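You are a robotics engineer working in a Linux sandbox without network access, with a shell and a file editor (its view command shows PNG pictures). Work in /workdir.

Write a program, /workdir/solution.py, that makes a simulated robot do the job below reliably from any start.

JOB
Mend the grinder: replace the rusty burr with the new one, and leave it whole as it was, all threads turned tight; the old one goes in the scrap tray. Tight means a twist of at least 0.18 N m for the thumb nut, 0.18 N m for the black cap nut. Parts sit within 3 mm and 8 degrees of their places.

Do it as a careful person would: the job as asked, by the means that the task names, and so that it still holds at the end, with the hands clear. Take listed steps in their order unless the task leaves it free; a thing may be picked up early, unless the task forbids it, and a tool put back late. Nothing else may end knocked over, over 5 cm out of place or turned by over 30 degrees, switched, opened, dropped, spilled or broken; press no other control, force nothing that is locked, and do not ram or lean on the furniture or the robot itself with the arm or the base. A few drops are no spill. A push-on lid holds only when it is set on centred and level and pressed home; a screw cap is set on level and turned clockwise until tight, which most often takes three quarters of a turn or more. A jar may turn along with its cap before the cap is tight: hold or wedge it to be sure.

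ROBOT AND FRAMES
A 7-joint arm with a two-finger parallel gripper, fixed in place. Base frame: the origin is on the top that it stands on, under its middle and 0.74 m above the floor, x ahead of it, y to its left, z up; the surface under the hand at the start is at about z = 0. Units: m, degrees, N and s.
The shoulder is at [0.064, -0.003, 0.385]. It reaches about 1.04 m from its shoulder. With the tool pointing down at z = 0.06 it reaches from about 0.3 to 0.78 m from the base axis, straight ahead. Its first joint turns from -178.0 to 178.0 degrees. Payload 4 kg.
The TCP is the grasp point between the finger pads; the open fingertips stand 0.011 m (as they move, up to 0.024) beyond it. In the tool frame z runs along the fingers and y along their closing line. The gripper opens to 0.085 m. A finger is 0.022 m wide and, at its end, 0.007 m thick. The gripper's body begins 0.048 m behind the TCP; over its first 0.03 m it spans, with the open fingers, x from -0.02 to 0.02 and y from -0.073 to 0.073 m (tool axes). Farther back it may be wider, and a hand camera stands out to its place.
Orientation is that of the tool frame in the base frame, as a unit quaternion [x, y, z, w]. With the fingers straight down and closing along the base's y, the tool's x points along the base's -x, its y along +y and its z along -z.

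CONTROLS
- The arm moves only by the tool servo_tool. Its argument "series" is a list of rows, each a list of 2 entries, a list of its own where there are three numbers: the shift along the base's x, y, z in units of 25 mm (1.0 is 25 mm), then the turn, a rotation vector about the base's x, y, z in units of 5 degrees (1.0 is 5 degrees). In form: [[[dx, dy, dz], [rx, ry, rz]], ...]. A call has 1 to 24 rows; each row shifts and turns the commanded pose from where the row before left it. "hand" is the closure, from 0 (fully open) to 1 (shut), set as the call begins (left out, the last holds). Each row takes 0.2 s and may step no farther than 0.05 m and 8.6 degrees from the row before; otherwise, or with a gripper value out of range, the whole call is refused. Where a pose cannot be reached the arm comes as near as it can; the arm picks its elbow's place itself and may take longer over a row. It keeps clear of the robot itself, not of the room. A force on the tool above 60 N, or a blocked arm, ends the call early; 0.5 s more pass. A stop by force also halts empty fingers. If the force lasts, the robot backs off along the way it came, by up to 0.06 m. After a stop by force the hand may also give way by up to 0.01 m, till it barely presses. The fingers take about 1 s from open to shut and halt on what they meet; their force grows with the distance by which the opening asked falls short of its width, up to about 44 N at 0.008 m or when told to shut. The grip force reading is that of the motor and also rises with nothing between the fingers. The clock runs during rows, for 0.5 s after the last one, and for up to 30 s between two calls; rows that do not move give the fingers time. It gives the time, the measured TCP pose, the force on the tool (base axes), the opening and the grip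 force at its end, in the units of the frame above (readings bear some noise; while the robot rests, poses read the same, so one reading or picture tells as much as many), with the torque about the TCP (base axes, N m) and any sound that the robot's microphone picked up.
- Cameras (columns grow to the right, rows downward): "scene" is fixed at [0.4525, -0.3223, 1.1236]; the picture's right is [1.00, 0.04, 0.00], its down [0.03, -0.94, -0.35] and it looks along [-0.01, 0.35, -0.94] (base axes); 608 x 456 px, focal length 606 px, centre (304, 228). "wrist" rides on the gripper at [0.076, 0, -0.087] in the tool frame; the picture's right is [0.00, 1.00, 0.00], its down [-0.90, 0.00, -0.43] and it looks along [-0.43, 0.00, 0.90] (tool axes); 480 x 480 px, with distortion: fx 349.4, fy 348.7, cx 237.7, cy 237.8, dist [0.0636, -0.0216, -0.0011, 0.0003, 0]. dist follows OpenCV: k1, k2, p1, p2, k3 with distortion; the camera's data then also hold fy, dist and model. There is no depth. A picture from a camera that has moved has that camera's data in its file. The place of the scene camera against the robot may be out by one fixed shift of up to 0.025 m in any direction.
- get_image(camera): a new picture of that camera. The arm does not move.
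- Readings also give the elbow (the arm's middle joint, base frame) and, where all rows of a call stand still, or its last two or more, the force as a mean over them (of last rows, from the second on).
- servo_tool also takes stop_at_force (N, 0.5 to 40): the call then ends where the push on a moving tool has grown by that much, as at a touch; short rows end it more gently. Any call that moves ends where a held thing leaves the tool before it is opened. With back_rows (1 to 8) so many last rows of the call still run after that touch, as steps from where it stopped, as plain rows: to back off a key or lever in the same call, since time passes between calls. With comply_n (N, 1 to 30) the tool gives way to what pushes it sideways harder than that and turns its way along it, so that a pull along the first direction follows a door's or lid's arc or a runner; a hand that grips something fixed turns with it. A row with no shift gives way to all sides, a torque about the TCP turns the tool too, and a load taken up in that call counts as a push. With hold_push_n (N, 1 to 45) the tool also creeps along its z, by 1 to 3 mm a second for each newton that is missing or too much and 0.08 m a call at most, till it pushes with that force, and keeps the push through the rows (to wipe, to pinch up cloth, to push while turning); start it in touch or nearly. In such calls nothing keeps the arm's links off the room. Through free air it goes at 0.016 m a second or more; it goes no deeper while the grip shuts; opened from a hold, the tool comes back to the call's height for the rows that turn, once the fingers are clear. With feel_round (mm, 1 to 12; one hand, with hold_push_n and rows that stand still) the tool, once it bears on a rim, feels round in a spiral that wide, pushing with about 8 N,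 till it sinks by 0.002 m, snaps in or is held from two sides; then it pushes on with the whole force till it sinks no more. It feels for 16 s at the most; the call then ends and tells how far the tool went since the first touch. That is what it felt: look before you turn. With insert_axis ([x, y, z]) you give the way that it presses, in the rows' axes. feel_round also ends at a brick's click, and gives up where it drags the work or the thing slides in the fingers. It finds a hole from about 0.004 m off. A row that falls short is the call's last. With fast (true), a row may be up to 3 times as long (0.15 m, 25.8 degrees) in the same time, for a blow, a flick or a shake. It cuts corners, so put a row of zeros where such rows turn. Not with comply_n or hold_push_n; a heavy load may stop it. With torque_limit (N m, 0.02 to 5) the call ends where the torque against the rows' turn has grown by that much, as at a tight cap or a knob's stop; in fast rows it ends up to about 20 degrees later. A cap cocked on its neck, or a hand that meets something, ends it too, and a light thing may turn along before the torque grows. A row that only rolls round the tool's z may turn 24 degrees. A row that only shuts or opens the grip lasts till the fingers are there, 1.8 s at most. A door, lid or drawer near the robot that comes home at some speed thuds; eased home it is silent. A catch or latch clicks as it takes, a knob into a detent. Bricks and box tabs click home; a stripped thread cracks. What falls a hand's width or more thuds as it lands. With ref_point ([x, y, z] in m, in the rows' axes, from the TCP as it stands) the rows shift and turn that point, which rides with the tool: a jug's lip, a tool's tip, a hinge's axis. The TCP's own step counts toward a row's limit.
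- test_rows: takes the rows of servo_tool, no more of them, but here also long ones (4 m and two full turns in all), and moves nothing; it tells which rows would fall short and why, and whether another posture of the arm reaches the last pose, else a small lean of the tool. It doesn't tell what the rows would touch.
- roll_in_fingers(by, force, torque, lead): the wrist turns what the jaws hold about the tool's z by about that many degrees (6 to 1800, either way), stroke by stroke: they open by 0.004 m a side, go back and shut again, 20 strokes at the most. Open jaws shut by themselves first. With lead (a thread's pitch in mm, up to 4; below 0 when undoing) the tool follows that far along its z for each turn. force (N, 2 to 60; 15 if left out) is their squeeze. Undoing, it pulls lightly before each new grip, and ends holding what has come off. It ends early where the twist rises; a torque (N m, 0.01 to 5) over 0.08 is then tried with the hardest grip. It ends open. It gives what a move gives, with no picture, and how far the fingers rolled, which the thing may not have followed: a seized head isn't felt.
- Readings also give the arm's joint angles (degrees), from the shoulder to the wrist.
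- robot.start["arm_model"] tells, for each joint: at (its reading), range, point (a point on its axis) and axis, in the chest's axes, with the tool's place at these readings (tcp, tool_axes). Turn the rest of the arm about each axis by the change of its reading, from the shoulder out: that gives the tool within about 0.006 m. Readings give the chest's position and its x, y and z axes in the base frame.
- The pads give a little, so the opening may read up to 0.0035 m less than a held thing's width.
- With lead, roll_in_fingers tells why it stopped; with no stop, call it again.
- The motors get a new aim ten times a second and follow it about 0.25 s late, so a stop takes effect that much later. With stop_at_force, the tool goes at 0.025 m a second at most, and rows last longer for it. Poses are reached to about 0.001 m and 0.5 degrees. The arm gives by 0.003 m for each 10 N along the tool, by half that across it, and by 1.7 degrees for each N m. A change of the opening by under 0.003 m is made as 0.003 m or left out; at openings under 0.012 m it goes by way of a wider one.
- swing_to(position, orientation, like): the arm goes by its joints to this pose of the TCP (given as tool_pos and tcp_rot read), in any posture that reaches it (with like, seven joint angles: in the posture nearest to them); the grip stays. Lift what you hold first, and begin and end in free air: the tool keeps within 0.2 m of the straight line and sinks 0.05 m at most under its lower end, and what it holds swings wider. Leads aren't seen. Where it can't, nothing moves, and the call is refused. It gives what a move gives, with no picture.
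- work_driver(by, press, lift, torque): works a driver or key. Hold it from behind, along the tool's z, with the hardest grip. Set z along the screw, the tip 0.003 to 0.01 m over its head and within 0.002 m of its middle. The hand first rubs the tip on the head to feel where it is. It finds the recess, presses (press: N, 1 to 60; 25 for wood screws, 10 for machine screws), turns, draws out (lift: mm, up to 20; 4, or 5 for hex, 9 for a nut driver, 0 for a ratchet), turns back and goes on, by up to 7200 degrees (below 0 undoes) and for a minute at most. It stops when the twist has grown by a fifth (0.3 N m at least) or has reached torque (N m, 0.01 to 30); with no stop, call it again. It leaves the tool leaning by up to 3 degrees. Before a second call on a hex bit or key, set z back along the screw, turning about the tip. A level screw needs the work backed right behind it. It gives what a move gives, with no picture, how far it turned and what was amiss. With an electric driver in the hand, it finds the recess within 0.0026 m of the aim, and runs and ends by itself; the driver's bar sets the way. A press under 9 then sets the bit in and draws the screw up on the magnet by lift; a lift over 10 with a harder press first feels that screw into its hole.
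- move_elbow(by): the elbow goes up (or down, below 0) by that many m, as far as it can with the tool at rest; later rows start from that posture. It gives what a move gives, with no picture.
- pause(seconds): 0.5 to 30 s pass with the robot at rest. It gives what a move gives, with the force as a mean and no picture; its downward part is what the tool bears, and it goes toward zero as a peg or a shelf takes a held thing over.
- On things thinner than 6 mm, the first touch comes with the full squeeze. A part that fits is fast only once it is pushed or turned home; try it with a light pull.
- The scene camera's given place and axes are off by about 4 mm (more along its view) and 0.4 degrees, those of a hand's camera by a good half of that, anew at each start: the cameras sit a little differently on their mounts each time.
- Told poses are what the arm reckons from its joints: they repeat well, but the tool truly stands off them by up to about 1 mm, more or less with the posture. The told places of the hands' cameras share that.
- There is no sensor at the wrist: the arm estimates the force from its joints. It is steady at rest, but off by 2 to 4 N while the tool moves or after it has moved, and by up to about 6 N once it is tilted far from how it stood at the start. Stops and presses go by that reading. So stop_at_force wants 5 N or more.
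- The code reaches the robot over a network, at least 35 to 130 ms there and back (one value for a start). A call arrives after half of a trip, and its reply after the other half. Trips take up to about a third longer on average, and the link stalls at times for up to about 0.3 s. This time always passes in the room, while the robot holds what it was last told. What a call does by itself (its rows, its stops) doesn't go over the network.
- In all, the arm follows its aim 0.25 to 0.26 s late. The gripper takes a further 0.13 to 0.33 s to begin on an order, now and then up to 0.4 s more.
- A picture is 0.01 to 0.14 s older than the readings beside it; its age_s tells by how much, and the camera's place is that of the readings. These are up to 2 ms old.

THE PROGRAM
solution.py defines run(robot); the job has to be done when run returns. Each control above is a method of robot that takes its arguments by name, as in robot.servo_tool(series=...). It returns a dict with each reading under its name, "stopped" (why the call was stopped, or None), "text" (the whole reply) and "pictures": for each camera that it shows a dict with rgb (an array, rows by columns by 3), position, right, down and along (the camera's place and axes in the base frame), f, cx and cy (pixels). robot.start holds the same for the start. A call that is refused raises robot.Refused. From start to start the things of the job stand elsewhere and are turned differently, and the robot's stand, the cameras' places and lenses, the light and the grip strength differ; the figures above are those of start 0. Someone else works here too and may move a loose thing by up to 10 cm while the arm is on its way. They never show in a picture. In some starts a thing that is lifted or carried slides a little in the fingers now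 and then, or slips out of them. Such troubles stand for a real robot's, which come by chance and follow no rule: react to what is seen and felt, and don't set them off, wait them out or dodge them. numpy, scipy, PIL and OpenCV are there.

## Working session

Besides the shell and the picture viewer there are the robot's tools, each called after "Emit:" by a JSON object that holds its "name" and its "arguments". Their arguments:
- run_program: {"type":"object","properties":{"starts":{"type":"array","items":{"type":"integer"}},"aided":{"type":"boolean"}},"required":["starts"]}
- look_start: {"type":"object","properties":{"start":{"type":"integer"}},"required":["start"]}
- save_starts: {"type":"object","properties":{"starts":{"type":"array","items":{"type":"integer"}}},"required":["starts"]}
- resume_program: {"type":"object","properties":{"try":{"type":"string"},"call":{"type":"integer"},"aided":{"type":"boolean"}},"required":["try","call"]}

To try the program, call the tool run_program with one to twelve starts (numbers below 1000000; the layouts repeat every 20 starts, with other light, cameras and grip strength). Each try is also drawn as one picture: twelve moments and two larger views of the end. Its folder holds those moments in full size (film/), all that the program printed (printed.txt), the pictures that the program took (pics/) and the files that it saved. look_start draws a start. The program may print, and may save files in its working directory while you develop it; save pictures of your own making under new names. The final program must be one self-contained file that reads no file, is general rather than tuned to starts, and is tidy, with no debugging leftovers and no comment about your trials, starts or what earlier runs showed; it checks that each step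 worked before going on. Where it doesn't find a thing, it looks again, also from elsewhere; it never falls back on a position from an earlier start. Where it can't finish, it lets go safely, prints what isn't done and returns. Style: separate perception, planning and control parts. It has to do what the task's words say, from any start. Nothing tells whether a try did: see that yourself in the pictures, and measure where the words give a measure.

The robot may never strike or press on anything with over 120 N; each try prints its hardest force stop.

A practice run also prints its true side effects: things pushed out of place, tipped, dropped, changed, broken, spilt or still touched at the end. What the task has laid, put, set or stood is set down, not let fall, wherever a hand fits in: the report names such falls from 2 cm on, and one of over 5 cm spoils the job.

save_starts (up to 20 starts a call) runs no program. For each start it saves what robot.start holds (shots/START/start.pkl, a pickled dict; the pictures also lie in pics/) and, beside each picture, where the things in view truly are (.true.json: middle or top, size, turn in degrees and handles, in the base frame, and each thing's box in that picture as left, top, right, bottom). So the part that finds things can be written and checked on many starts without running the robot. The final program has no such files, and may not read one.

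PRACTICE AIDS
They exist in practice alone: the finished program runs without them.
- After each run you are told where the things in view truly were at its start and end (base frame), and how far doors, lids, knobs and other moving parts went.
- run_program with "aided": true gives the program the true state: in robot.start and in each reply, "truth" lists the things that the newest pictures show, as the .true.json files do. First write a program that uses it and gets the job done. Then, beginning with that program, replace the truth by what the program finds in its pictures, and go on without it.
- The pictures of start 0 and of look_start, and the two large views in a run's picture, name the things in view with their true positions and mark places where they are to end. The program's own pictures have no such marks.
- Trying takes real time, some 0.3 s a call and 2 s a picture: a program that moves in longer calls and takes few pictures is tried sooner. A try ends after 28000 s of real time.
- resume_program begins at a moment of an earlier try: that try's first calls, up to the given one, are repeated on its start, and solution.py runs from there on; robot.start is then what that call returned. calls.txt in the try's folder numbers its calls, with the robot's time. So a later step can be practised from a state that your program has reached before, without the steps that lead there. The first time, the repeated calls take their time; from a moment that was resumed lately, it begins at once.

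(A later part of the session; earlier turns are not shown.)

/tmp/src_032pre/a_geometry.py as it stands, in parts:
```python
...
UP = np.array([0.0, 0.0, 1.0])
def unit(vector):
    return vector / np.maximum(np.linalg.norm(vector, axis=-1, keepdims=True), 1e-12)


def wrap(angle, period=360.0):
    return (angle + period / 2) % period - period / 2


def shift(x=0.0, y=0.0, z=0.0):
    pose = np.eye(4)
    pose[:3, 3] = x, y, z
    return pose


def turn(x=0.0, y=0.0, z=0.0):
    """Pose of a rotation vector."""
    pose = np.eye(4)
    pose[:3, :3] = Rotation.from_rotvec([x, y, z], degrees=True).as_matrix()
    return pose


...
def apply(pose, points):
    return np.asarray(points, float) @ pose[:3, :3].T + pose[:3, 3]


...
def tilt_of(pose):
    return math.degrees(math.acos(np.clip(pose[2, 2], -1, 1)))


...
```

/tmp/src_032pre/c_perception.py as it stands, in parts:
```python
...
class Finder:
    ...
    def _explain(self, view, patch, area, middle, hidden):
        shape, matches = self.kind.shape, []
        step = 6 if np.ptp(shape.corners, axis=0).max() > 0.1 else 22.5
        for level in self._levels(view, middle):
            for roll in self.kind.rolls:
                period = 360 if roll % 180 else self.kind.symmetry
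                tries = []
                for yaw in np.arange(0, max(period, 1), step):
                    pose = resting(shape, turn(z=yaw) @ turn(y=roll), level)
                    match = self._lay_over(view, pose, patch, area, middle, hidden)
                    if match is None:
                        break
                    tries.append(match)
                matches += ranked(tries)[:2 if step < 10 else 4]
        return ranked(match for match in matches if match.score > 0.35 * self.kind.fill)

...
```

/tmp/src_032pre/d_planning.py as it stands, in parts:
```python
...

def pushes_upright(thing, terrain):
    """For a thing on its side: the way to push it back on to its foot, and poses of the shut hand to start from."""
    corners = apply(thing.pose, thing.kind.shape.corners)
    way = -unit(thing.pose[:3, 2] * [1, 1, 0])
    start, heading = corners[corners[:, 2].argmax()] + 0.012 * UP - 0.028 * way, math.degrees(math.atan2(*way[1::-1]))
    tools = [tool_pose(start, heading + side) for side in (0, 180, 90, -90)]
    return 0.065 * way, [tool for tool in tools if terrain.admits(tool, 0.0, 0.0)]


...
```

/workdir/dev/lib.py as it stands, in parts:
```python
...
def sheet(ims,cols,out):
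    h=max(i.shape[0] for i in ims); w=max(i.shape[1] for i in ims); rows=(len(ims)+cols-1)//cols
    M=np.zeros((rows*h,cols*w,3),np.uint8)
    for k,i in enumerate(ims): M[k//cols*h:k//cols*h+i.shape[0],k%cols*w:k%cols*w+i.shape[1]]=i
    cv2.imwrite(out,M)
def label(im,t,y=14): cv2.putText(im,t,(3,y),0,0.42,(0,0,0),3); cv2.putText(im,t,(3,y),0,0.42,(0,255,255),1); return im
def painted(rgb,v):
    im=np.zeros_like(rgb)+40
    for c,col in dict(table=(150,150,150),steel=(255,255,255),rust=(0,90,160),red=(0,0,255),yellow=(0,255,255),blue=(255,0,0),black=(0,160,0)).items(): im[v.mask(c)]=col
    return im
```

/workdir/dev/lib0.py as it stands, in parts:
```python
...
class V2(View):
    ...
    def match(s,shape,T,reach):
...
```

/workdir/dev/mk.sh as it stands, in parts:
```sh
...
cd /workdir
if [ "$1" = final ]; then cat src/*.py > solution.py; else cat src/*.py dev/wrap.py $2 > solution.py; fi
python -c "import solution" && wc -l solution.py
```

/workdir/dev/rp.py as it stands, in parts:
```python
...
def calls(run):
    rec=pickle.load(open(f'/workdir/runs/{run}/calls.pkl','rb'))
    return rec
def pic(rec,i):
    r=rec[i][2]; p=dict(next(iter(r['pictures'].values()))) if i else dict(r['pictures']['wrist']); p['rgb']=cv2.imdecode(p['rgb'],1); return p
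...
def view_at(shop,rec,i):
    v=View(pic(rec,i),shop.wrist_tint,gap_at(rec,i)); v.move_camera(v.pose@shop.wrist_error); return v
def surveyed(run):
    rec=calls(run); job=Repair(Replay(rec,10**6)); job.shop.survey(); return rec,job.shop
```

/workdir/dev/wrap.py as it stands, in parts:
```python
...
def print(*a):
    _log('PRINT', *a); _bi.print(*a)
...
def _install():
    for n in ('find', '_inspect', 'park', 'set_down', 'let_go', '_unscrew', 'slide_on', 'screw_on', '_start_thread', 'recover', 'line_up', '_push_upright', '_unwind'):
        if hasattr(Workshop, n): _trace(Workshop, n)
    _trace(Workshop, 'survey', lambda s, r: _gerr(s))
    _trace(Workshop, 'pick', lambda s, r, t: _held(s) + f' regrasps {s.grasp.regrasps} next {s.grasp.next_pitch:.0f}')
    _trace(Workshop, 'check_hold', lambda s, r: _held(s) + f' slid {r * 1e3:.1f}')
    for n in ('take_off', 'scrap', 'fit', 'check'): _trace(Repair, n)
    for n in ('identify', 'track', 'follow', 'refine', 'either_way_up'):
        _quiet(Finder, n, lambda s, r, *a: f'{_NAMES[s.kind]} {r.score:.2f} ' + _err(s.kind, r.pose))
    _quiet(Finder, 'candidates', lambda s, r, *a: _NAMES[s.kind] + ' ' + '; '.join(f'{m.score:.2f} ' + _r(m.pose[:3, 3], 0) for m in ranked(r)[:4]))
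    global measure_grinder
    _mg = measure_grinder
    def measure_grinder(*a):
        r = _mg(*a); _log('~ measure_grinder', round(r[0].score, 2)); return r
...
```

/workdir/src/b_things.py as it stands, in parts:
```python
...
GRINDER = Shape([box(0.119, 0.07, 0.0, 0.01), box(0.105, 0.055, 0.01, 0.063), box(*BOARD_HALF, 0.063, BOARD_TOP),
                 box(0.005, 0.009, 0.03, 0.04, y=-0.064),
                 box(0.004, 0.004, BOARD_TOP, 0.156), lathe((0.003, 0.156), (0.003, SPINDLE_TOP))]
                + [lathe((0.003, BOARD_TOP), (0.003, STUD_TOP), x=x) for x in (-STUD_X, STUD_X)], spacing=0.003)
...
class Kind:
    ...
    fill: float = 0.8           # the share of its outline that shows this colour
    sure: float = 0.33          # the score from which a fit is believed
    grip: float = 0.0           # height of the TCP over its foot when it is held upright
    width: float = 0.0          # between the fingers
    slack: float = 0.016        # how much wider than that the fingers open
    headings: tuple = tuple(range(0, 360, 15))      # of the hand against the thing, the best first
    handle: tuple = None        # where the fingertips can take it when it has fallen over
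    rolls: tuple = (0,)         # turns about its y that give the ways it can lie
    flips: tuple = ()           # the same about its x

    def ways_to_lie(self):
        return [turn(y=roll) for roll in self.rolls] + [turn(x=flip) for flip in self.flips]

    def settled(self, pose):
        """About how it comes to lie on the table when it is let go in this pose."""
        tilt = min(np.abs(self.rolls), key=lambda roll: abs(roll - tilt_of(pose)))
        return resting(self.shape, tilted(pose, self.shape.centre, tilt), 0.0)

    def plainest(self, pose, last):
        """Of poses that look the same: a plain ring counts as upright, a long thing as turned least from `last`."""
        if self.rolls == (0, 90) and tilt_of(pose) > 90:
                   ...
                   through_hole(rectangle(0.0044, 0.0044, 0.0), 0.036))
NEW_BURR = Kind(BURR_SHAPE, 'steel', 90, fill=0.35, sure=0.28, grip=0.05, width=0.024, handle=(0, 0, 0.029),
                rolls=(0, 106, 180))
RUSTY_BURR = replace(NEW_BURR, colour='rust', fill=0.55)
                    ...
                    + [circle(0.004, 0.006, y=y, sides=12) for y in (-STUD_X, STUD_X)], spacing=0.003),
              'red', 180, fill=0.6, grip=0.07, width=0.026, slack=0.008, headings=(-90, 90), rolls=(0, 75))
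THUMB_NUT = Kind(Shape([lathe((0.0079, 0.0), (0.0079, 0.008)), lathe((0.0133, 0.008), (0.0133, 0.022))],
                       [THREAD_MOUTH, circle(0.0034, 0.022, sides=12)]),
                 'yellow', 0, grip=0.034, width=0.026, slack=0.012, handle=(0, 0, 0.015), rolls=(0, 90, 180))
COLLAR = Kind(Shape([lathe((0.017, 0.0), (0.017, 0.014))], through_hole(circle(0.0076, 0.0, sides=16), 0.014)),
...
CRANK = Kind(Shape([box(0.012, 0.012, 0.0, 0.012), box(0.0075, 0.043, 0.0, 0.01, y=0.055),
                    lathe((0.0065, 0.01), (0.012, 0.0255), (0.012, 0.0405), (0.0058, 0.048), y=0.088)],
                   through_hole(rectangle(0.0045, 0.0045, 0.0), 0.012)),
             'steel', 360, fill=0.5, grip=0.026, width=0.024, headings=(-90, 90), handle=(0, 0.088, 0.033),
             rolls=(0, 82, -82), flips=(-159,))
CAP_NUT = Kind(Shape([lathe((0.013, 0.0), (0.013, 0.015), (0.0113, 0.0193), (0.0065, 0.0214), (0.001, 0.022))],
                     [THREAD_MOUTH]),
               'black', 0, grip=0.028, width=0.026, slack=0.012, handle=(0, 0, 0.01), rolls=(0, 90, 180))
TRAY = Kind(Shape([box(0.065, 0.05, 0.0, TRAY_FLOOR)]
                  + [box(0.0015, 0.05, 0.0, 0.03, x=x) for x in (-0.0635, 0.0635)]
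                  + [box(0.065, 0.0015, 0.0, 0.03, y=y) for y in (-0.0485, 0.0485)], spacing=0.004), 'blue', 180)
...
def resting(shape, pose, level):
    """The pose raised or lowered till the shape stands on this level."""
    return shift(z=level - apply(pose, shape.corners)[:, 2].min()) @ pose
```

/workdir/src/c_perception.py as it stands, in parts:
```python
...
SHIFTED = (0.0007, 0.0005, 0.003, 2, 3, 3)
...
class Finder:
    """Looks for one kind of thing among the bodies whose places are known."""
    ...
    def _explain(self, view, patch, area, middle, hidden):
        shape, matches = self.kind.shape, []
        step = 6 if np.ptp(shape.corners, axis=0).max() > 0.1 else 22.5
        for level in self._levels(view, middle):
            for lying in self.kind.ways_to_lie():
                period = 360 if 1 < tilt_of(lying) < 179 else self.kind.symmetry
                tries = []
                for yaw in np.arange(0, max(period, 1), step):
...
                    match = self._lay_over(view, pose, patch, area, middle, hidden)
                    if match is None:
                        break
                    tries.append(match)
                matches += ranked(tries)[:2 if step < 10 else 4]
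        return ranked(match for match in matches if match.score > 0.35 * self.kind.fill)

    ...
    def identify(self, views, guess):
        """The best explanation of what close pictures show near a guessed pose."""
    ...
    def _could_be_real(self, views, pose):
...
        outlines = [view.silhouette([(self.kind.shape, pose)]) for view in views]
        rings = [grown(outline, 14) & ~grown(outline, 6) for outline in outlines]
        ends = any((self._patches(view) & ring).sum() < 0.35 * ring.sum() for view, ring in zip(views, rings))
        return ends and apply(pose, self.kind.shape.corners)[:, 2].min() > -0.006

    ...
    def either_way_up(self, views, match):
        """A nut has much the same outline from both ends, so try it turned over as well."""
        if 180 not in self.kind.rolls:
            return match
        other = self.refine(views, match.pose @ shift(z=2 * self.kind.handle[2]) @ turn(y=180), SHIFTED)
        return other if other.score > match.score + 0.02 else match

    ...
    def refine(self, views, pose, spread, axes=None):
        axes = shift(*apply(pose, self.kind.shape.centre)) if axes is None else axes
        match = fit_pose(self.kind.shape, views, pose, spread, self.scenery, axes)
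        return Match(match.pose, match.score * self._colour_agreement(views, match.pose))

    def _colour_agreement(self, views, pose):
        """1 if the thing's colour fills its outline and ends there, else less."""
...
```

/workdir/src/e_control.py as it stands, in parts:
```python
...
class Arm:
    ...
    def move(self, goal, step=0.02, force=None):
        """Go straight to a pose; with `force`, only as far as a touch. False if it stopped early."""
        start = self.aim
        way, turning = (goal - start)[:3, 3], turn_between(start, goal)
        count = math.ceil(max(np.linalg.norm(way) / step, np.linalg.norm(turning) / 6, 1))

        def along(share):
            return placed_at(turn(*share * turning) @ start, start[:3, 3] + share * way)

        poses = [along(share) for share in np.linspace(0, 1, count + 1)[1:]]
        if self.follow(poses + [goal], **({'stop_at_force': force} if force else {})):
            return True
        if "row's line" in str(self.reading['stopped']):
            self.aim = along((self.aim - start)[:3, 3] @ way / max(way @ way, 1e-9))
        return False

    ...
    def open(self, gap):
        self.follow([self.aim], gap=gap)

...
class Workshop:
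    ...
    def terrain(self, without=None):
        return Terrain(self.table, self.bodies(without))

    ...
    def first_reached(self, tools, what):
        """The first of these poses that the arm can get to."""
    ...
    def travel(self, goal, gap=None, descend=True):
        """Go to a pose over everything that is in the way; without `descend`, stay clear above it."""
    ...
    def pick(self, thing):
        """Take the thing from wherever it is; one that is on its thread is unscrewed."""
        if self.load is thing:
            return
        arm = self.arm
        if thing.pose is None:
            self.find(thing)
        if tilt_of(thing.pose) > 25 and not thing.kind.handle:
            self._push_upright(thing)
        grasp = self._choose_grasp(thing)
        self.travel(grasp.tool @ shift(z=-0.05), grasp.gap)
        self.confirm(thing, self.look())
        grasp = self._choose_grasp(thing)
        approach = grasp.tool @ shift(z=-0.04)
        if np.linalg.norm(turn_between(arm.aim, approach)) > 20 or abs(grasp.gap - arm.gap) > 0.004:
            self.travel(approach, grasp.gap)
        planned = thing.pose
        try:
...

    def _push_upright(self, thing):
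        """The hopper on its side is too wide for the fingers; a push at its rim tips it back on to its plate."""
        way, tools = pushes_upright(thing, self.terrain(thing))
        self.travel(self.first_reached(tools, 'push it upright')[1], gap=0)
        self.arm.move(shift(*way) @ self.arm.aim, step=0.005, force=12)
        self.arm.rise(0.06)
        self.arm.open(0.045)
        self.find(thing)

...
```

```bash
cd /workdir; python - <<'E'
p='src/b_things.py'; s=open(p).read()
s=s.replace("rolls=(0, 82, -82), flips=(-159,))","rolls=(0, 82, -82), waist=0.005)")
s=s.replace("""    flips: tuple = ()           # the same about its x

    def ways_to_lie(self):
        return [turn(y=roll) for roll in self.rolls] + [turn(x=flip) for flip in self.flips]
""","""    waist: float = None         # the height about which it looks much the same when turned over
""")
s=s.replace("""handle=(0, 0, 0.029),
                rolls=(0, 106, 180))""","""handle=(0, 0, 0.029),
                rolls=(0, 106, 180), waist=0.029)""")
s=s.replace("""handle=(0, 0, 0.015), rolls=(0, 90, 180))""","""handle=(0, 0, 0.015), rolls=(0, 90, 180),
                 waist=0.015)""")
s=s.replace("""handle=(0, 0, 0.01), rolls=(0, 90, 180))""","""handle=(0, 0, 0.01), rolls=(0, 90, 180), waist=0.01)""")
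open(p,'w').write(s)
p='src/c_perception.py'; s=open(p).read()
s=s.replace("""            for lying in self.kind.ways_to_lie():
                period = 360 if 1 < tilt_of(lying) < 179 else self.kind.symmetry
""","""            for roll in self.kind.rolls:
                period = 360 if roll % 180 else self.kind.symmetry
""").replace("turn(z=yaw) @ lying, level)","turn(z=yaw) @ turn(y=roll), level)")
s=s.replace('''        """A nut has much the same outline from both ends, so try it turned over as well."""
        if 180 not in self.kind.rolls:
            return match
        other = self.refine(views, match.pose @ shift(z=2 * self.kind.handle[2]) @ turn(y=180), SHIFTED)
''','''        """A nut has much the same outline from both ends, so try such a thing turned over as well."""
        if self.kind.waist is None:
            return match
        other = self.refine(views, match.pose @ shift(z=2 * self.kind.waist) @ turn(y=180), SHIFTED)
''')
open(p,'w').write(s)
E
python dev/t31.py
```

```text
82 0.55 144 [501.3  -89.99  10.38] 6.3
97 0.53 144 [501.08 -89.67  10.76] 6.9
510 0.54 144 [500.4  -89.7   10.63] 6.1
528 0.52 143 [500.76 -89.56  10.36] 6.7
545 0.54 143 [500.77 -89.62  10.26] 6.8
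575 0.54 143 [500.7  -89.53  10.46] 6.4
616 0.52 143 [500.77 -89.55  10.23] 5.7
633 0.54 143 [500.79 -89.59  10.46] 5.6
532 0.0 0 [420.09 252.22  24.  ] 4.4
564 0.0 177 [421.48 251.65 -13.73] 5.8
159 [np.float64(0.0), np.float64(10.467991642081612), np.float64(0.1493654932680187)]
-159 [np.float64(62.92339362670482), np.float64(33.970910818803404), np.float64(0.0)]
9 0.52 144 [500.44 -89.44   9.85] 6.7
28 0.5 159 [500.06 -88.17   8.  ] 5.6
56 0.53 160 [607.23 -85.5    7.63] 5.8
78 0.53 160 [607.01 -85.48   7.26] 5.9
100 0.56 160 [606.77 -85.77   6.5 ] 6.1
111 0.53 160 [607.04 -85.67   6.42] 5.8
```

```bash
cd /workdir; python - <<'E'
p='src/b_things.py'; s=open(p).read()
s=s.replace("waist=0.005)","waist=0.005, steepest=125)")
s=s.replace("""    waist: float = None         # the height about which it looks much the same when turned over
""","""    waist: float = None         # the height about which it looks much the same when turned over
    steepest: float = 180       # the tilt beyond which it has to be tipped back before it can be taken
""")
s=s.replace("headings=(-90, 90), rolls=(0, 75))","headings=(-90, 90), rolls=(0, 75),\n              steepest=25)")
open(p,'w').write(s)
p='src/d_planning.py'; s=open(p).read()
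s=s.replace('''def pushes_upright(thing, terrain):
    """For a thing on its side: the way to push it back on to its foot, and poses of the shut hand to start from."""
    corners = apply(thing.pose, thing.kind.shape.corners)
    way = -unit(thing.pose[:3, 2] * [1, 1, 0])
''','''def tipping_pushes(thing, terrain):
    """The way to push a long thing that has rolled over, and poses of the shut hand to start from."""
    corners, across = apply(thing.pose, thing.kind.shape.corners), unit(np.cross(thing.pose[:3, 1], UP))
    way = -across * math.copysign(1, across @ thing.pose[:3, 2])
''')
open(p,'w').write(s)
p='src/e_control.py'; s=open(p).read()
s=s.replace("""        if tilt_of(thing.pose) > 25 and not thing.kind.handle:
            self._push_upright(thing)
""","""        if tilt_of(thing.pose) > thing.kind.steepest:
            self._tip_back(thing)
""")
s=s.replace('''    def _push_upright(self, thing):
        """The hopper on its side is too wide for the fingers; a push at its rim tips it back on to its plate."""
        way, tools = pushes_upright(thing, self.terrain(thing))
        self.travel(self.first_reached(tools, 'push it upright')[1], gap=0)
''','''    def _tip_back(self, thing):
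        """The fingers cannot right the hopper from its side or the crank from its head; a push at the top does."""
        way, tools = tipping_pushes(thing, self.terrain(thing))
        self.travel(self.first_reached(tools, 'tip it back')[1], gap=0)
''')
open(p,'w').write(s)
p='dev/wrap.py'; s=open(p).read()
s=s.replace("'_push_upright'","'_tip_back'")
open(p,'w').write(s)
E
dev/mk.sh dev /tmp/extra.py
```

```text
1892 solution.py
```

Emit:
{"name": "resume_program", "arguments": {"try": "032_start46", "call": 491, "aided": true}}

```text
start 46: the program ran to its end; ended at 1642 s after 226 calls; force stops 0; side effects: none; picture: runs/034_start46/film.png
truly, at the start (base frame, m): new burr middle [0.576, -0.114, 0.018], turned 126.0 degrees; grinder hopper middle [0.55, 0.06, 0.1], turned 0.0 degrees; black collar middle [0.55, 0.06, 0.137], turned 0.0 degrees; grinder crank middle [0.55, 0.104, 0.168], turned 90.0 degrees; thumb nut middle [0.465, 0.06, 0.087], turned 0.0 degrees; thumb nut middle [0.635, 0.06, 0.087], turned 0.0 degrees; black cap nut middle [0.55, 0.06, 0.167], turned 0.0 degrees; rusty burr middle [0.55, 0.06, 0.088], turned 0.0 degrees; bmill scrap top [0.758, 0.039, 0.004], turned 170.0 degrees
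truly, at the end (base frame, m): new burr middle [0.551, 0.06, 0.088], turned 180.0 degrees; grinder hopper middle [0.55, 0.059, 0.1], turned 0.0 degrees; black collar middle [0.55, 0.059, 0.137], turned -164.0 degrees; grinder crank middle [0.487, -0.128, 0.014], turned -40.0 degrees; thumb nut middle [0.465, 0.06, 0.087], turned 136.0 degrees; thumb nut middle [0.635, 0.06, 0.087], turned 176.0 degrees; black cap nut middle [0.511, -0.124, 0.011], turned -7.0 degrees; rusty burr middle [0.758, 0.039, 0.022], turned -11.0 degrees; bmill scrap top [0.758, 0.039, 0.004], turned 170.0 degrees; leaflet middle [0.341, 0.325, 0.133], turned 5.0 degrees
Trouble while trying to fit the crank: the fingers met something before they were round it.
Stopped: the crank was not found. Not done: fit the crank; fit the cap nut; check the grinder and draw the hand clear.
```

```bash
cd /workdir; grep -v "\. pic" runs/034_start46/log.txt | sed 's/  */ /g; s/\.0\([],]\)/\1/g; s/stop_at_force/saf/; s/ Tz[^ ]*//' | cut -c1-170 | head -90; cat > dev/t32.py <<'E'
exec(open('/workdir/dev/rp.py').read())
rec,shop=surveyed(sys.argv[1]); ims=[]
run,*ids=sys.argv[2].split(':'); rec=calls(run)
for i in map(int,ids):
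    while rec[i][0]!='get_image': i+=1
    p=pic(rec,i); v=view_at(shop,rec,i)
    ims+= [label(cv2.resize(p['rgb'][:,:,::-1],(360,360)),f'{run} {i}'),cv2.resize(painted(p['rgb'],v),(360,360))]
sheet(ims,4,'/workdir/v/b.png')
E
```

```text
 0 0.0 RECOVER
 1 1104.9 . servo 1 d[0,0,0] r[0,0,0] {'hand': 0.41} -> p[550.5,59.8,207.2] h2 F[0.4,0.6,0.3] g50.0 J-16,14,51,-16 
 2 1107.5 . pause 0 d[0,0,0] r[0,0,0] {'seconds': 2} -> p[550.5,59.8,207.2] h2 F[0.4,0.6,0.3] g50.0 J-16,14,51,-16 
 2 1107.5 FIT crank
 2 1107.5 FIND crank
 3 1108.7 . servo 3 d[0,0,34.1] r[0,0,0] -> p[551.1,60.3,241.4] h2 F[0.7,-0.8,0.5] g50.0 J-17,12,56,-15 
 4 1110.1 . servo 4 d[0,0,8.6] r[0,0,-0] -> p[550.8,59.9,250.2] h2 F[0.6,-1.3,0.7] g50.0 J-17,12,57,-15 
 5 1110.1 ~ candidates grinder crank 0.40 [446,-90,12]; 0.23 [493,-116,12]; 0.03 [698,96,85]; 0.02 [117,-14,12] (0.9s)
 5 1110.1 _INSPECT crank
 6 1113.9 . servo 11 d[-54.9,-150,-93.4] r[0,0,-69] -> p[495.6,-90.2,156] h-66 F[1.2,-0.3,-0.3] g50.0 J2,-3,37,-52 
 8 1117.9 . servo 16 d[0.2,-0.1,0] r[-0,-0,110] -> p[495.7,-90,156.7] h43 F[0.5,-0.3,0.4] g50.0 J-28,28,41,30 
 9 1117.9 ~ identify grinder crank 0.52 at [501,-90,10] yaw -108 tilt 143.4 ERR [0.8,1.5,-0.7] dyaw 0.4 truetilt 142 (7.6s)
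 9 1117.9 PICK crank
 9 1117.9 _TIP_BACK crank
 11 1131.5 . servo 21 d[54.8,5.7,-58] r[-0,0,-151] {'hand': 1.0} -> p[551.1,-85.1,97.7] h-108 F[2.1,1.3,0] g0.0 J13,-16,37,-84 
 12 1133.8 . servo 3 d[0,0,-37.5] r[0,0,0] {'saf': 10} -> p[550.7,-83.9,59.5] h-107 F[0.5,0.3,0.3] g0.0 J11,-18,33,-83 
 13 1137.3 . servo 15 d[-19.7,-61.9,0] r[0,0,0] {'saf': 12} -> p[531.1,-146.2,59.4] h-108 F[1.1,-0.3,-1.1] g0.0 J11,-17,32,-76 
 14 1138.7 . servo 4 d[0,0,60] r[0,0,0] -> p[531.2,-146,120.3] h-107 F[1.9,-0.7,-0.8] g0.0 J13,-15,39,-77 
 15 1140.3 . servo 1 d[0,0,0] r[0,0,0] {'hand': 0.47} -> p[531.2,-146.1,120.1] h-107 F[1.9,-0.7,-0.7] g45.2 J13,-15,39,-77 
 15 1140.3 FIND crank
 16 1142.3 . servo 7 d[0,0,129.1] r[0,0,0] -> p[531.1,-146.1,248.8] h-107 F[0.3,-0.9,-0.9] g45.2 J16,-11,57,-81 
 17 1142.3 ~ candidates grinder crank 0.63 [439,-116,12]; 0.13 [789,-16,12]; 0.03 [543,63,144]; 0.00 [711,284,12] (1.6s)
 17 1142.3 _INSPECT crank
 18 1146.0 . servo 7 d[-43.3,18.4,-92.2] r[-0,-0,36] -> p[487.8,-127.4,156.9] h-72 F[1.7,-1.2,0.2] g45.2 J5,-5,37,-50 
 20 1149.9 . servo 16 d[0,-0.5,-0.3] r[-0,0,110] -> p[487.7,-128,157.1] h39 F[-0.3,-0.8,-1.4] g45.2 J-25,26,40,32 
 21 1149.9 ~ identify grinder crank 0.00 at [463,-154,9] yaw -131 tilt 96.9 ERR [-23.7,-26.4,-5.4] dyaw -1.4 truetilt 82 (1.2s)
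 21 1149.9 _INSPECT crank
 22 1152.8 . servo 5 d[12.8,37.8,19.2] r[0,0,5] -> p[500.5,-89.9,175.9] h44 F[2,-0.4,-1.8] g45.2 J-28,25,44,32 
 24 1156.8 . servo 16 d[-0.1,-0.4,0.4] r[-0,-0,-110] -> p[500.8,-89.5,175.8] h-66 F[-0.4,-1.9,-1.3] g45.2 J2,-2,40,-53 
 25 1156.8 ~ identify grinder crank 0.00 at [463,-154,8] yaw -131 tilt 98.4 ERR [-24,-26.4,-6] dyaw -1.4 truetilt 82 (1.0s)
 26 1160.8 . servo 11 d[29.9,-56.6,124.1] r[-0,0,-71] -> p[531.1,-145.8,300.7] h-137 F[2.2,1.9,-1.4] g45.2 J24,-13,65,-108 
 28 1164.9 . servo 17 d[-0.2,-0.4,-0.4] r[-0,-0,120] -> p[530.7,-146.5,299.8] h-17 F[1.5,-2.4,-0.1] g45.2 J-6,4,64,-3 
 30 1169.2 . servo 18 d[-0.1,0.5,0.2] r[-0,0,120] -> p[530.7,-146,300.1] h103 F[0.8,0.7,1.8] g45.2 J-37,22,66,102 
 32 1169.2 ~ candidates grinder crank 0.66 [439,-115,12]; 0.32 [468,54,165]; 0.25 [899,-210,12]; 0.14 [747,28,0] (2.0s)
 32 1169.2 ~ candidates grinder crank 0.60 [440,-116,12]; 0.21 [363,323,12]; 0.09 [660,39,0]; 0.09 [389,-3,-0] (1.0s)
 32 1169.2 ~ candidates grinder crank 0.56 [439,-116,12]; 0.07 [840,-241,12]; 0.05 [712,9,-0] (0.7s)
 32 1169.2 ~ candidates grinder crank 0.39 [684,2,0]; 0.00 [747,518,0]; 0.00 [742,505,0] (0.7s)
 32 1169.2 _INSPECT crank
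 33 1177.7 . servo 16 d[153.3,191.3,-125.2] r[0,0,-44] -> p[683.3,45.1,175] h59 F[1.7,-0.3,-0.3] g45.2 J-20,18,65,45 
 35 1181.7 . servo 16 d[0.3,0.1,0.2] r[-0,0,-110] -> p[683.9,45.2,175.9] h-51 F[2.1,0.2,1.1] g45.2 J6,-6,64,-51 
 36 1181.7 ~ identify grinder crank 0.08 at [688,47,24] yaw -3 tilt 0.0 ERR [201.1,175.1,10] dyaw 127.0 truetilt 82 (1.3s)
 36 1181.7 _INSPECT crank
 37 1185.9 . servo 11 d[-172.9,11.8,164.1] r[-0,-0,3] -> p[510.6,56.7,339.5] h-48 F[1,-2.3,1.1] g45.2 J6,-3,66,-52 
 39 1189.9 . servo 16 d[0.5,0.6,0.7] r[-0,0,110] -> p[510.9,56.6,339.5] h62 F[1.9,-0.7,-0.5] g45.2 J-20,9,67,47 
 40 1189.9 ~ identify grinder crank 0.00 at [530,48,189] yaw -85 tilt 0.0 ERR [43,175.8,175] dyaw 45.3 truetilt 82 (1.8s)
 41 1192.8 . servo 2 d[0,0,0] r[0,0,0] -> p[510.9,56.7,339.6] h62 F[2,-0.7,-0.6] g45.2 J-20,9,67,47 
 42 1196.8 . servo 16 d[91.9,-234.3,-39.6] r[0,0,-80] -> p[603.4,-177.5,300] h-18 F[2.7,-0.1,-0.4] g45.2 J3,-2,72,1 
 43 1196.8 ~ candidates grinder crank 0.58 [440,-116,12]; 0.12 [685,6,12]; 0.11 [452,248,0]; 0.02 [103,-65,12] (1.7s)
 43 1196.8 _INSPECT crank
 44 1202.0 . servo 14 d[45.8,218.3,-143.2] r[0,-0,-33] -> p[648.9,40.8,157.1] h-51 F[0,-0.4,-1.9] g45.2 J10,-10,56,-48 
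 46 1206.0 . servo 16 d[0.3,-0.2,-0.7] r[0,-0,110] -> p[649.1,40.5,155.4] h59 F[2.1,-1.5,1.2] g45.2 J-17,16,57,44 
 47 1206.0 ~ identify grinder crank 0.01 at [614,56,115] yaw 66 tilt 82.0 ERR [127.3,184.3,101.2] dyaw -164.1 truetilt 82 (1.8s)
 48 1210.3 . servo 9 d[0,0,144.7] r[0,0,0] -> p[649,41.1,300.7] h59 F[1.5,-0.1,-1.5] g45.2 J-18,13,76,47 
 49 1215.1 . servo 21 d[-226.5,-218.3,0.3] r[-0,0,-85] -> p[422.7,-177.1,301] h-26 F[0.6,-0.2,0.2] g45.2 J3,-1,57,1 
 50 1215.1 ~ candidates grinder crank 0.69 [439,-117,12]; 0.21 [299,314,12] (0.5s)
 50 1215.1 _INSPECT crank
 51 1221.2 . servo 24 d[-80.5,397.3,-25.7] r[-0,-0,17] -> p[342.3,219.8,275.8] h-9 F[1.7,-1.1,-1.2] g45.2 J-15,6,50,-53 
 52 1222.8 . servo 5 d[-53,44.4,-4.5] r[-0,-0,3] -> p[289.3,264.1,271] h-6 F[0.2,0.3,-1.4] g45.2 J-18,7,49,-62 
 54 1226.7 . servo 16 d[-0.3,0.2,-20.8] r[0,0,110] -> p[289.5,264.3,250.3] h104 F[-0.3,-2.1,-0.4] g45.2 J-43,22,48,32 
 55 1226.7 ~ identify grinder crank 0.00 at [251,278,15] yaw -165 tilt 82.0 ERR [-236.2,406,1.2] dyaw -34.9 truetilt 82 (6.4s)
 56 1234.6 . servo 4 d[0,0,49.8] r[0,0,0] -> p[289.5,264.1,300] h104 F[-0.2,-1,-1.8] g45.2 J-46,17,56,37 
 57 1240.0 . servo 24 d[288.2,-210.9,-0.1] r[0,-0,-92] -> p[577.5,53.4,299.7] h12 F[0.9,-0.6,0.8] g45.2 J-16,10,67,-1 
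 58 1241.4 . servo 4 d[25,-50.9,-0] r[0,-0,-12] -> p[602.8,1.8,299.6] h0 F[0.8,0.3,-0.6] g45.2 J-12,8,69,-6 
 59 1241.4 ~ candidates grinder crank 0.62 [439,-117,12]; 0.06 [667,2,0]; 0.02 [672,129,12]; 0.01 [115,-45,12] (1.4s)
 60 1243.9 . servo 2 d[0,0,0.6] r[0,0,0] -> p[602.7,2,299.8] h0 F[0.8,0.3,-0.6] g45.2 J-12,8,69,-6 
 61 1246.9 . servo 12 d[-180.2,0.3,0] r[-0,-0,0] -> p[421.9,2.7,300.5] h1 F[1.5,0.6,0.7] g45.2 J-14,4,55,-4 
 62 1246.9 ~ candidates grinder crank 0.59 [438,-117,12] (0.3s)
 63 1248.3 . servo 2 d[0,0,0] r[0,0,0] -> p[422.1,2.9,300.3] h1 F[1.6,0.7,0.7] g45.2 J-14,4,55,-4 
 64 1252.9 . servo 20 d[291.9,-163.7,-0.3] r[-0,0,-14] -> p[714.1,-160.9,300.1] h-14 F[0.3,-1.9,-1.3] g45.2 J-6,6,92,-2 
 65 1252.9 ~ candidates grinder crank 0.59 [440,-116,12]; 0.25 [546,-18,12]; 0.18 [755,-16,12]; 0.15 [489,183,0] (1.7s)
 65 1252.9 _INSPECT crank
 66 1258.5 . servo 16 d[-218.4,142.3,-123.5] r[0,-0,-43] -> p[495.1,-18.5,177.3] h-57 F[0.9,0,-1.7] g45.2 J2,-2,38,-54 
 68 1262.5 . servo 16 d[-0.3,0.2,-20.9] r[-0,0,110] -> p[496,-18.1,155.9] h53 F[-0.5,0.2,-0.9] g45.2 J-26,27,39,30 
 69 1262.5 ~ identify grinder crank 0.00 at [513,-13,15] yaw 60 tilt 82.0 ERR [25.7,115.2,1.2] dyaw -169.8 truetilt 82 (1.6s)
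 69 1262.5 _INSPECT crank
 70 1267.7 . servo 14 d[220.6,33.4,0.8] r[-0,0,4] -> p[715.8,15.3,157.5] h57 F[0.6,0.7,0.6] g45.2 J-27,26,69,43 
 72 1271.6 . servo 16 d[0.9,0,-0.4] r[0,0,-110] -> p[718.2,15.2,157.7] h-54 F[1.3,-0.3,0.7] g45.2 J-5,5,68,-57 
 73 1271.6 ~ identify grinder crank 0.05 at [691,52,24] yaw 4 tilt 0.0 ERR [203.7,179.8,10] dyaw 133.9 truetilt 82 (1.3s)
 74 1275.4 . servo 9 d[0,0,142.5] r[0,0,0] -> p[717.8,15.2,299.9] h-54 F[0.4,1.1,-1.2] g45.2 J-5,4,87,-56 
 75 1280.8 . servo 24 d[-315.9,-224,0] r[-0,-0,7] -> p[401.9,-209.2,300.1] h-47 F[3.2,-1,-0.4] g45.2 J-7,3,57,-18 
 76 1283.5 . servo 10 d[-127,-0.5,0] r[-0,-0,3] -> p[274.7,-209.4,299.8] h-44 F[1.5,0,0.1] g45.2 J-4,1,52,-0 
 77 1283.5 ~ candidates grinder crank 0.40 [444,-111,0]; 0.26 [318,215,12]; 0.25 [-19,-199,-0] (0.8s)
 77 1283.5 _INSPECT crank
 78 1287.9 . servo 14 d[201.1,66.8,-124.6] r[-0,-0,-30] -> p[476.3,-142.6,175] h-74 F[1.7,-0.4,2.2] g45.2 J-0,1,39,-55 
 80 1291.8 . servo 16 d[-0.4,0.1,0.4] r[0,-0,110] -> p[476,-142.8,174.6] h36 F[-0.3,-1,-0.1] g45.2 J-32,30,44,28 
 81 1291.8 ~ identify grinder crank 0.52 at [488,-127,15] yaw -130 tilt 82.0 ERR [1.5,1.4,1.1] dyaw -0.4 truetilt 82 (1.2s)
 83 1296.7 . servo 12 d[71.2,17.4,-97.5] r[-20,18,14] {'hand': 0.53} -> p[547.2,-125.1,77.8] h49 F[0,-1.5,2.9] g40.5 J-18,40,68,26 
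 84 1296.7 ~ track grinder crank 0.37 at [491,-124,15] yaw -129 tilt 81.9 ERR [4.2,4,1.2] dyaw 0.7 truetilt 82 (0.0s)
 86 1298.0 . servo 2 d[-0.2,-0.3,-9.5] r[-0,-0,1] -> p[546.9,-125.3,68.9] h51 F[1.1,1.9,3.5] g40.5 J-18,41,66,25 
 87 1300.2 . servo 4 d[-11.5,-14.1,-35.6] r[0,0,0] {'saf': 8} -> p[539.3,-135.2,45] h51 F[0.3,0.6,2.6] g40.5 J-17,42,63,25 STOP stopped in row 3: the force on the tool ch
```

```bash
cd /workdir; python dev/t32.py 032_start46 034_start46:19:21:79:81; cat > dev/t33.py <<'E'
exec(open('/workdir/dev/rp.py').read())
rec,shop=surveyed('032_start46')
cap=(CAP_NUT.shape,shift(0.519,-0.109,0))
rec=calls('034_start46')
for i in (21,25,81):
    ids=[j for j in range(i-6,i+1) if rec[j][0]=='get_image'][-2:]
    f=Finder(CRANK,shop.grinder,[(GRINDER,shop.grinder),(TRAY.shape,shop.tray.pose),cap])
    vs=[view_at(shop,rec,j) for j in ids]; t=time.time()
    e=f.either_way_up
    def ew(views,m):
        o=f.refine(views, m.pose @ shift(z=2 * f.kind.waist) @ turn(y=180), SHIFTED)
        for q in (m,o): print('   ',round(q.score,2),round(tilt_of(q.pose)),apply(q.pose,CRANK.shape.centre)*1e3,f._colour_agreement(views,q.pose),f._could_be_real(views,q.pose),apply(q.pose,CRANK.shape.corners)[:,2].min()*1e3)
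        return e(views,m)
    f.either_way_up=ew
    r=f.identify(vs,resting(CRANK.shape,shift(0.439,-0.116)@turn(z=-131)@turn(y=82),0))
    print(i,round(r.score,2),round(tilt_of(r.pose)),apply(r.pose,CRANK.shape.centre)*1e3,round(time.time()-t,1))
E
python dev/t33.py
```

```text
    0.48 82 [ 488.32 -126.01   15.15] 1.0 True -0.0640957076344529
    0.52 97 [ 463.27 -154.44    8.58] 1.0 False -7.4534196007347635
21 0.0 97 [ 463.27 -154.44    8.58] 1.2
    0.51 82 [ 487.85 -126.19   15.16] 1.0 True -0.06927517304224605
    0.54 98 [ 463.02 -154.43    7.99] 1.0 False -7.888895742802493
25 0.0 98 [ 463.02 -154.43    7.99] 1.3
    0.52 82 [ 488.46 -126.64   15.13] 1.0 True -0.09008078756547397
    0.53 97 [ 463.65 -154.58    9.27] 1.0 False -6.6733602817354996
81 0.52 82 [ 488.46 -126.64   15.13] 1.2
```

View /workdir/v/b.png

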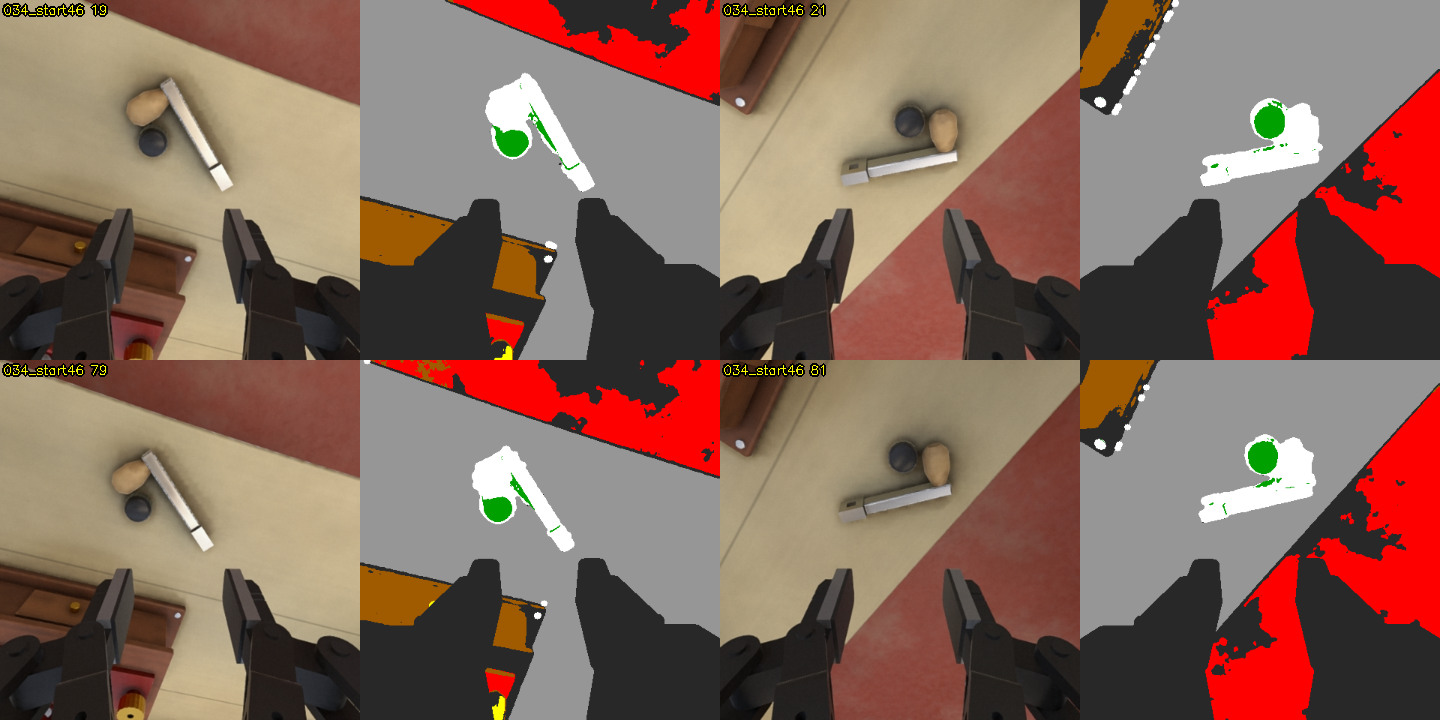

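```bash
cd /workdir; python - <<'E'
p='src/b_things.py'; s=open(p).read()
s=s.replace("rolls=(0, 82, -82), waist=0.005, steepest=125)","rolls=(0, 82, -82), flips=(159,), steepest=125)")
s=s.replace("""    waist: float = None         # the height about which it looks much the same when turned over
    steepest: float = 180       # the tilt beyond which it has to be tipped back before it can be taken
""","""    flips: tuple = ()           # the same about its x
    steepest: float = 180       # the tilt beyond which it has to be tipped back before it can be taken

    def ways_to_lie(self):
        return [turn(y=roll) for roll in self.rolls] + [turn(x=flip) for flip in self.flips]
""")
s=s.replace("rolls=(0, 106, 180), waist=0.029)","rolls=(0, 106, 180))")
s=s.replace("""rolls=(0, 90, 180),
                 waist=0.015)""","rolls=(0, 90, 180))")
s=s.replace(", waist=0.01)",")")
open(p,'w').write(s)
p='src/c_perception.py'; s=open(p).read()
s=s.replace("""            for roll in self.kind.rolls:
                period = 360 if roll % 180 else self.kind.symmetry
""","""            for lying in self.kind.ways_to_lie():
                period = 360 if 1 < tilt_of(lying) < 179 else self.kind.symmetry
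""").replace("turn(z=yaw) @ turn(y=roll), level)","turn(z=yaw) @ lying, level)")
s=s.replace('''        """A nut has much the same outline from both ends, so try such a thing turned over as well."""
        if self.kind.waist is None:
            return match
        other = self.refine(views, match.pose @ shift(z=2 * self.kind.waist) @ turn(y=180), SHIFTED)
''','''        """A nut has much the same outline from both ends, so try it turned over as well."""
        if 180 not in self.kind.rolls:
            return match
        other = self.refine(views, match.pose @ shift(z=2 * self.kind.handle[2]) @ turn(y=180), SHIFTED)
''')
open(p,'w').write(s)
E
grep -n waist src/*; cat >> dev/t31.py <<'E'
rec=calls('034_start46')
for i in (21,25,81):
    ids=[j for j in range(i-6,i+1) if rec[j][0]=='get_image'][-2:]
    f=Finder(CRANK,shop.grinder,[(GRINDER,shop.grinder),(TRAY.shape,shop.tray.pose),cap])
    vs=[view_at(shop,rec,j) for j in ids]; t=time.time()
    r=f.identify(vs,resting(CRANK.shape,shift(0.439,-0.116)@turn(z=-131)@turn(y=82),0))
    print(i,round(r.score,2),round(tilt_of(r.pose)),apply(r.pose,CRANK.shape.centre)*1e3,round(time.time()-t,1))
E
python dev/t31.py; grep -v "\. pic\|candidates" runs/034_start46/log.txt | sed 's/  */ /g; s/\.0\([],]\)/\1/g; s/stop_at_force/saf/; s/ Tz[^ ]*//' | cut -c1-170 | grep -A60 "^ 87 " | grep "identify\|PRINT"
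```

```text
82 0.45 36 [ 487.13 -107.18   40.76] 7.5
97 0.53 144 [500.94 -89.7   10.75] 8.9
510 0.44 37 [ 486.6  -107.16   40.7 ] 7.8
528 0.46 37 [ 486.52 -106.92   40.42] 8.0
545 0.45 36 [ 486.27 -106.81   40.58] 8.3
575 0.44 36 [ 486.27 -106.61   40.91] 7.3
616 0.45 37 [ 486.77 -107.19   40.46] 6.9
633 0.44 36 [ 486.25 -106.82   40.55] 7.2
532 0.0 0 [420.09 252.22  24.  ] 5.7
564 0.0 0 [421.74 251.79  24.  ] 7.2
159 [np.float64(0.0), np.float64(10.467991642081612), np.float64(0.1493654932680187)]
-159 [np.float64(62.92339362670482), np.float64(33.970910818803404), np.float64(0.0)]
9 0.44 36 [ 486.37 -106.69   40.26] 8.6
28 0.49 159 [500.27 -88.1    8.84] 1.8
56 0.5 159 [607.57 -85.43   8.83] 2.4
78 0.5 159 [607.33 -85.65   8.83] 2.4
100 0.5 159 [607.   -85.86   8.84] 2.9
111 0.47 159 [607.44 -85.6    8.84] 2.4
21 0.48 82 [ 488.32 -126.01   15.15] 1.4
25 0.51 82 [ 487.85 -126.19   15.16] 1.5
81 0.52 82 [ 488.46 -126.64   15.13] 1.4
 89 1302.8 PRINT Trouble while trying to fit the crank: the fingers met something before they were round it.
 98 1316.7 ~ identify grinder crank 0.00 at [463,-154,9] yaw -131 tilt 96.9 ERR [-24,-26.3,-5.3] dyaw -1.5 truetilt 82 (1.2s)
 109 1342.0 ~ identify grinder crank 0.10 at [688,51,24] yaw -3 tilt 0.0 ERR [201,179.4,10] dyaw 126.9 truetilt 82 (6.5s)
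 113 1355.5 ~ identify grinder crank 0.01 at [535,53,189] yaw 91 tilt 0.0 ERR [48.3,180.8,175] dyaw -138.6 truetilt 82 (2.0s)
 121 1375.5 ~ identify grinder crank 0.00 at [444,245,24] yaw 109 tilt 0.0 ERR [-43.4,372.7,10] dyaw -120.8 truetilt 82 (6.5s)
 125 1390.5 ~ identify grinder crank 0.01 at [633,31,15] yaw 18 tilt 82.0 ERR [146.3,158.8,1.2] dyaw 147.8 truetilt 82 (0.9s)
 133 1410.0 ~ identify grinder crank 0.00 at [268,246,33] yaw -86 tilt 89.2 ERR [-219.4,374.2,19.4] dyaw 44.4 truetilt 82 (6.1s)
 147 1444.9 ~ identify grinder crank 0.00 at [519,-16,15] yaw 58 tilt 82.0 ERR [32.3,112,1.2] dyaw -172.2 truetilt 82 (1.6s)
 151 1453.7 ~ identify grinder crank 0.07 at [673,51,24] yaw -0 tilt 0.0 ERR [186,179.3,10] dyaw 130.0 truetilt 82 (1.5s)
```

```bash
cd /workdir; grep -n "_fit_crooked" -A3 src/c_perception.py | head -30; diff -r /tmp/src_032pre src | head -150
```

```text
377:            crooked = self._fit_crooked(views, fits[:4])
378-            fits = [crooked] if crooked.score > fits[0].score + 0.06 else fits
379-        match = self.either_way_up(views, fits[0])
380-        return match if self._could_be_real(views, match.pose) else Match(match.pose, 0.0)
--
389:    def _fit_crooked(self, views, fits):
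390-        """The best fit among poses that lean, as on an edge or on another thing; a random search in rounds."""
391-        shape, chance = self.kind.shape, np.random.default_rng(0)
392-        reach = np.minimum(30, np.degrees(0.015 / np.abs(shape.corners - shape.centre).max(axis=0)[[1, 0]]))
diff -r /tmp/src_032pre/b_things.py src/b_things.py
89a90,94
>     flips: tuple = ()           # the same about its x
>     steepest: float = 180       # the tilt beyond which it has to be tipped back before it can be taken
> 
>     def ways_to_lie(self):
>         return [turn(y=roll) for roll in self.rolls] + [turn(x=flip) for flip in self.flips]
119c124,125
<               'red', 180, fill=0.6, grip=0.07, width=0.026, slack=0.008, headings=(-90, 90), rolls=(0, 75))
---
>               'red', 180, fill=0.6, grip=0.07, width=0.026, slack=0.008, headings=(-90, 90), rolls=(0, 75),
>               steepest=25)
129c135
<              rolls=(0, 82, -82))
---
>              rolls=(0, 82, -82), flips=(159,), steepest=125)
diff -r /tmp/src_032pre/c_perception.py src/c_perception.py
55,57c55,57
<             alike = (np.linalg.norm(self.chroma - tint, axis=2) < tolerance) & (self.level > np.median(self.level) - 0.3)
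<             if alike.mean() > 0.05:
<                 plain, tint = alike, np.median(self.chroma[alike], axis=0)
---
>             near = (np.linalg.norm(self.chroma - tint, axis=2) < tolerance) & (self.level > np.median(self.level) - 0.3)
>             if near.mean() > 0.05:
>                 plain, tint = near, np.median(self.chroma[near], axis=0)
300,301c300,301
<         alike = [(shape, pose) for shape, pose in self.scenery if self.kind.colour in LOOKS[shape]]
<         return opened(view.mask(self.kind.colour) & ~view.silhouette(alike, grow=4), 1)
---
>         similar = [(shape, pose) for shape, pose in self.scenery if self.kind.colour in LOOKS[shape]]
>         return opened(view.mask(self.kind.colour) & ~view.silhouette(similar, grow=4), 1)
335,336c335,336
<             for roll in self.kind.rolls:
<                 period = 360 if roll % 180 else self.kind.symmetry
---
>             for lying in self.kind.ways_to_lie():
>                 period = 360 if 1 < tilt_of(lying) < 179 else self.kind.symmetry
339c339
<                     pose = resting(shape, turn(z=yaw) @ turn(y=roll), level)
---
>                     pose = resting(shape, turn(z=yaw) @ lying, level)
379c379,387
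<         return self.either_way_up(views, fits[0])
---
>         match = self.either_way_up(views, fits[0])
>         return match if self._could_be_real(views, match.pose) else Match(match.pose, 0.0)
> 
>     def _could_be_real(self, views, pose):
>         """A real thing is not sunk in the table, and its colour ends with it, unlike a drawing on grey paper."""
>         outlines = [view.silhouette([(self.kind.shape, pose)]) for view in views]
>         rings = [grown(outline, 14) & ~grown(outline, 6) for outline in outlines]
>         ends = any((self._patches(view) & ring).sum() < 0.35 * ring.sum() for view, ring in zip(views, rings))
>         return ends and apply(pose, self.kind.shape.corners)[:, 2].min() > -0.006
diff -r /tmp/src_032pre/d_planning.py src/d_planning.py
207,210c207,210
< def pushes_upright(thing, terrain):
<     """For a thing on its side: the way to push it back on to its foot, and poses of the shut hand to start from."""
<     corners = apply(thing.pose, thing.kind.shape.corners)
<     way = -unit(thing.pose[:3, 2] * [1, 1, 0])
---
> def tipping_pushes(thing, terrain):
>     """The way to push a long thing that has rolled over, and poses of the shut hand to start from."""
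>     corners, across = apply(thing.pose, thing.kind.shape.corners), unit(np.cross(thing.pose[:3, 1], UP))
>     way = -across * math.copysign(1, across @ thing.pose[:3, 2])
diff -r /tmp/src_032pre/e_control.py src/e_control.py
284a285
>             self.arm.rise(max(0.0, 0.3 - self.arm.height))
344c345,346
<         return off[2, 3] < (0.004 if thing.threaded else SEAT_PLAY) and tilt_of(off) < (18 if droops else 8) and turned < 9
---
>         down = off[2, 3] < (0.004 if thing.threaded else SEAT_PLAY)
>         return down and tilt_of(off) < (18 if droops else 8) and turned < 9
363,364c365,366
<         if tilt_of(thing.pose) > 25 and not thing.kind.handle:
<             self._push_upright(thing)
---
>         if tilt_of(thing.pose) > thing.kind.steepest:
>             self._tip_back(thing)
397,400c399,402
<     def _push_upright(self, thing):
<         """The hopper on its side is too wide for the fingers; a push at its rim tips it back on to its plate."""
<         way, tools = pushes_upright(thing, self.terrain(thing))
<         self.travel(self.first_reached(tools, 'push it upright')[1], gap=0)
---
>     def _tip_back(self, thing):
>         """The fingers cannot right the hopper from its side or the crank from its head; a push at the top does."""
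>         way, tools = tipping_pushes(thing, self.terrain(thing))
>         self.travel(self.first_reached(tools, 'tip it back')[1], gap=0)
487,488c489,490
<         _, hover = self.first_reached((above @ tool for tool in seated_poses(part, self.grinder, self.held)), 'its seat')
<         self.travel(hover, descend=False)
---
>         tools = [above @ tool for tool in seated_poses(part, self.grinder, self.held)]
>         self.travel(self.first_reached(tools, 'its seat')[1], descend=False)
```

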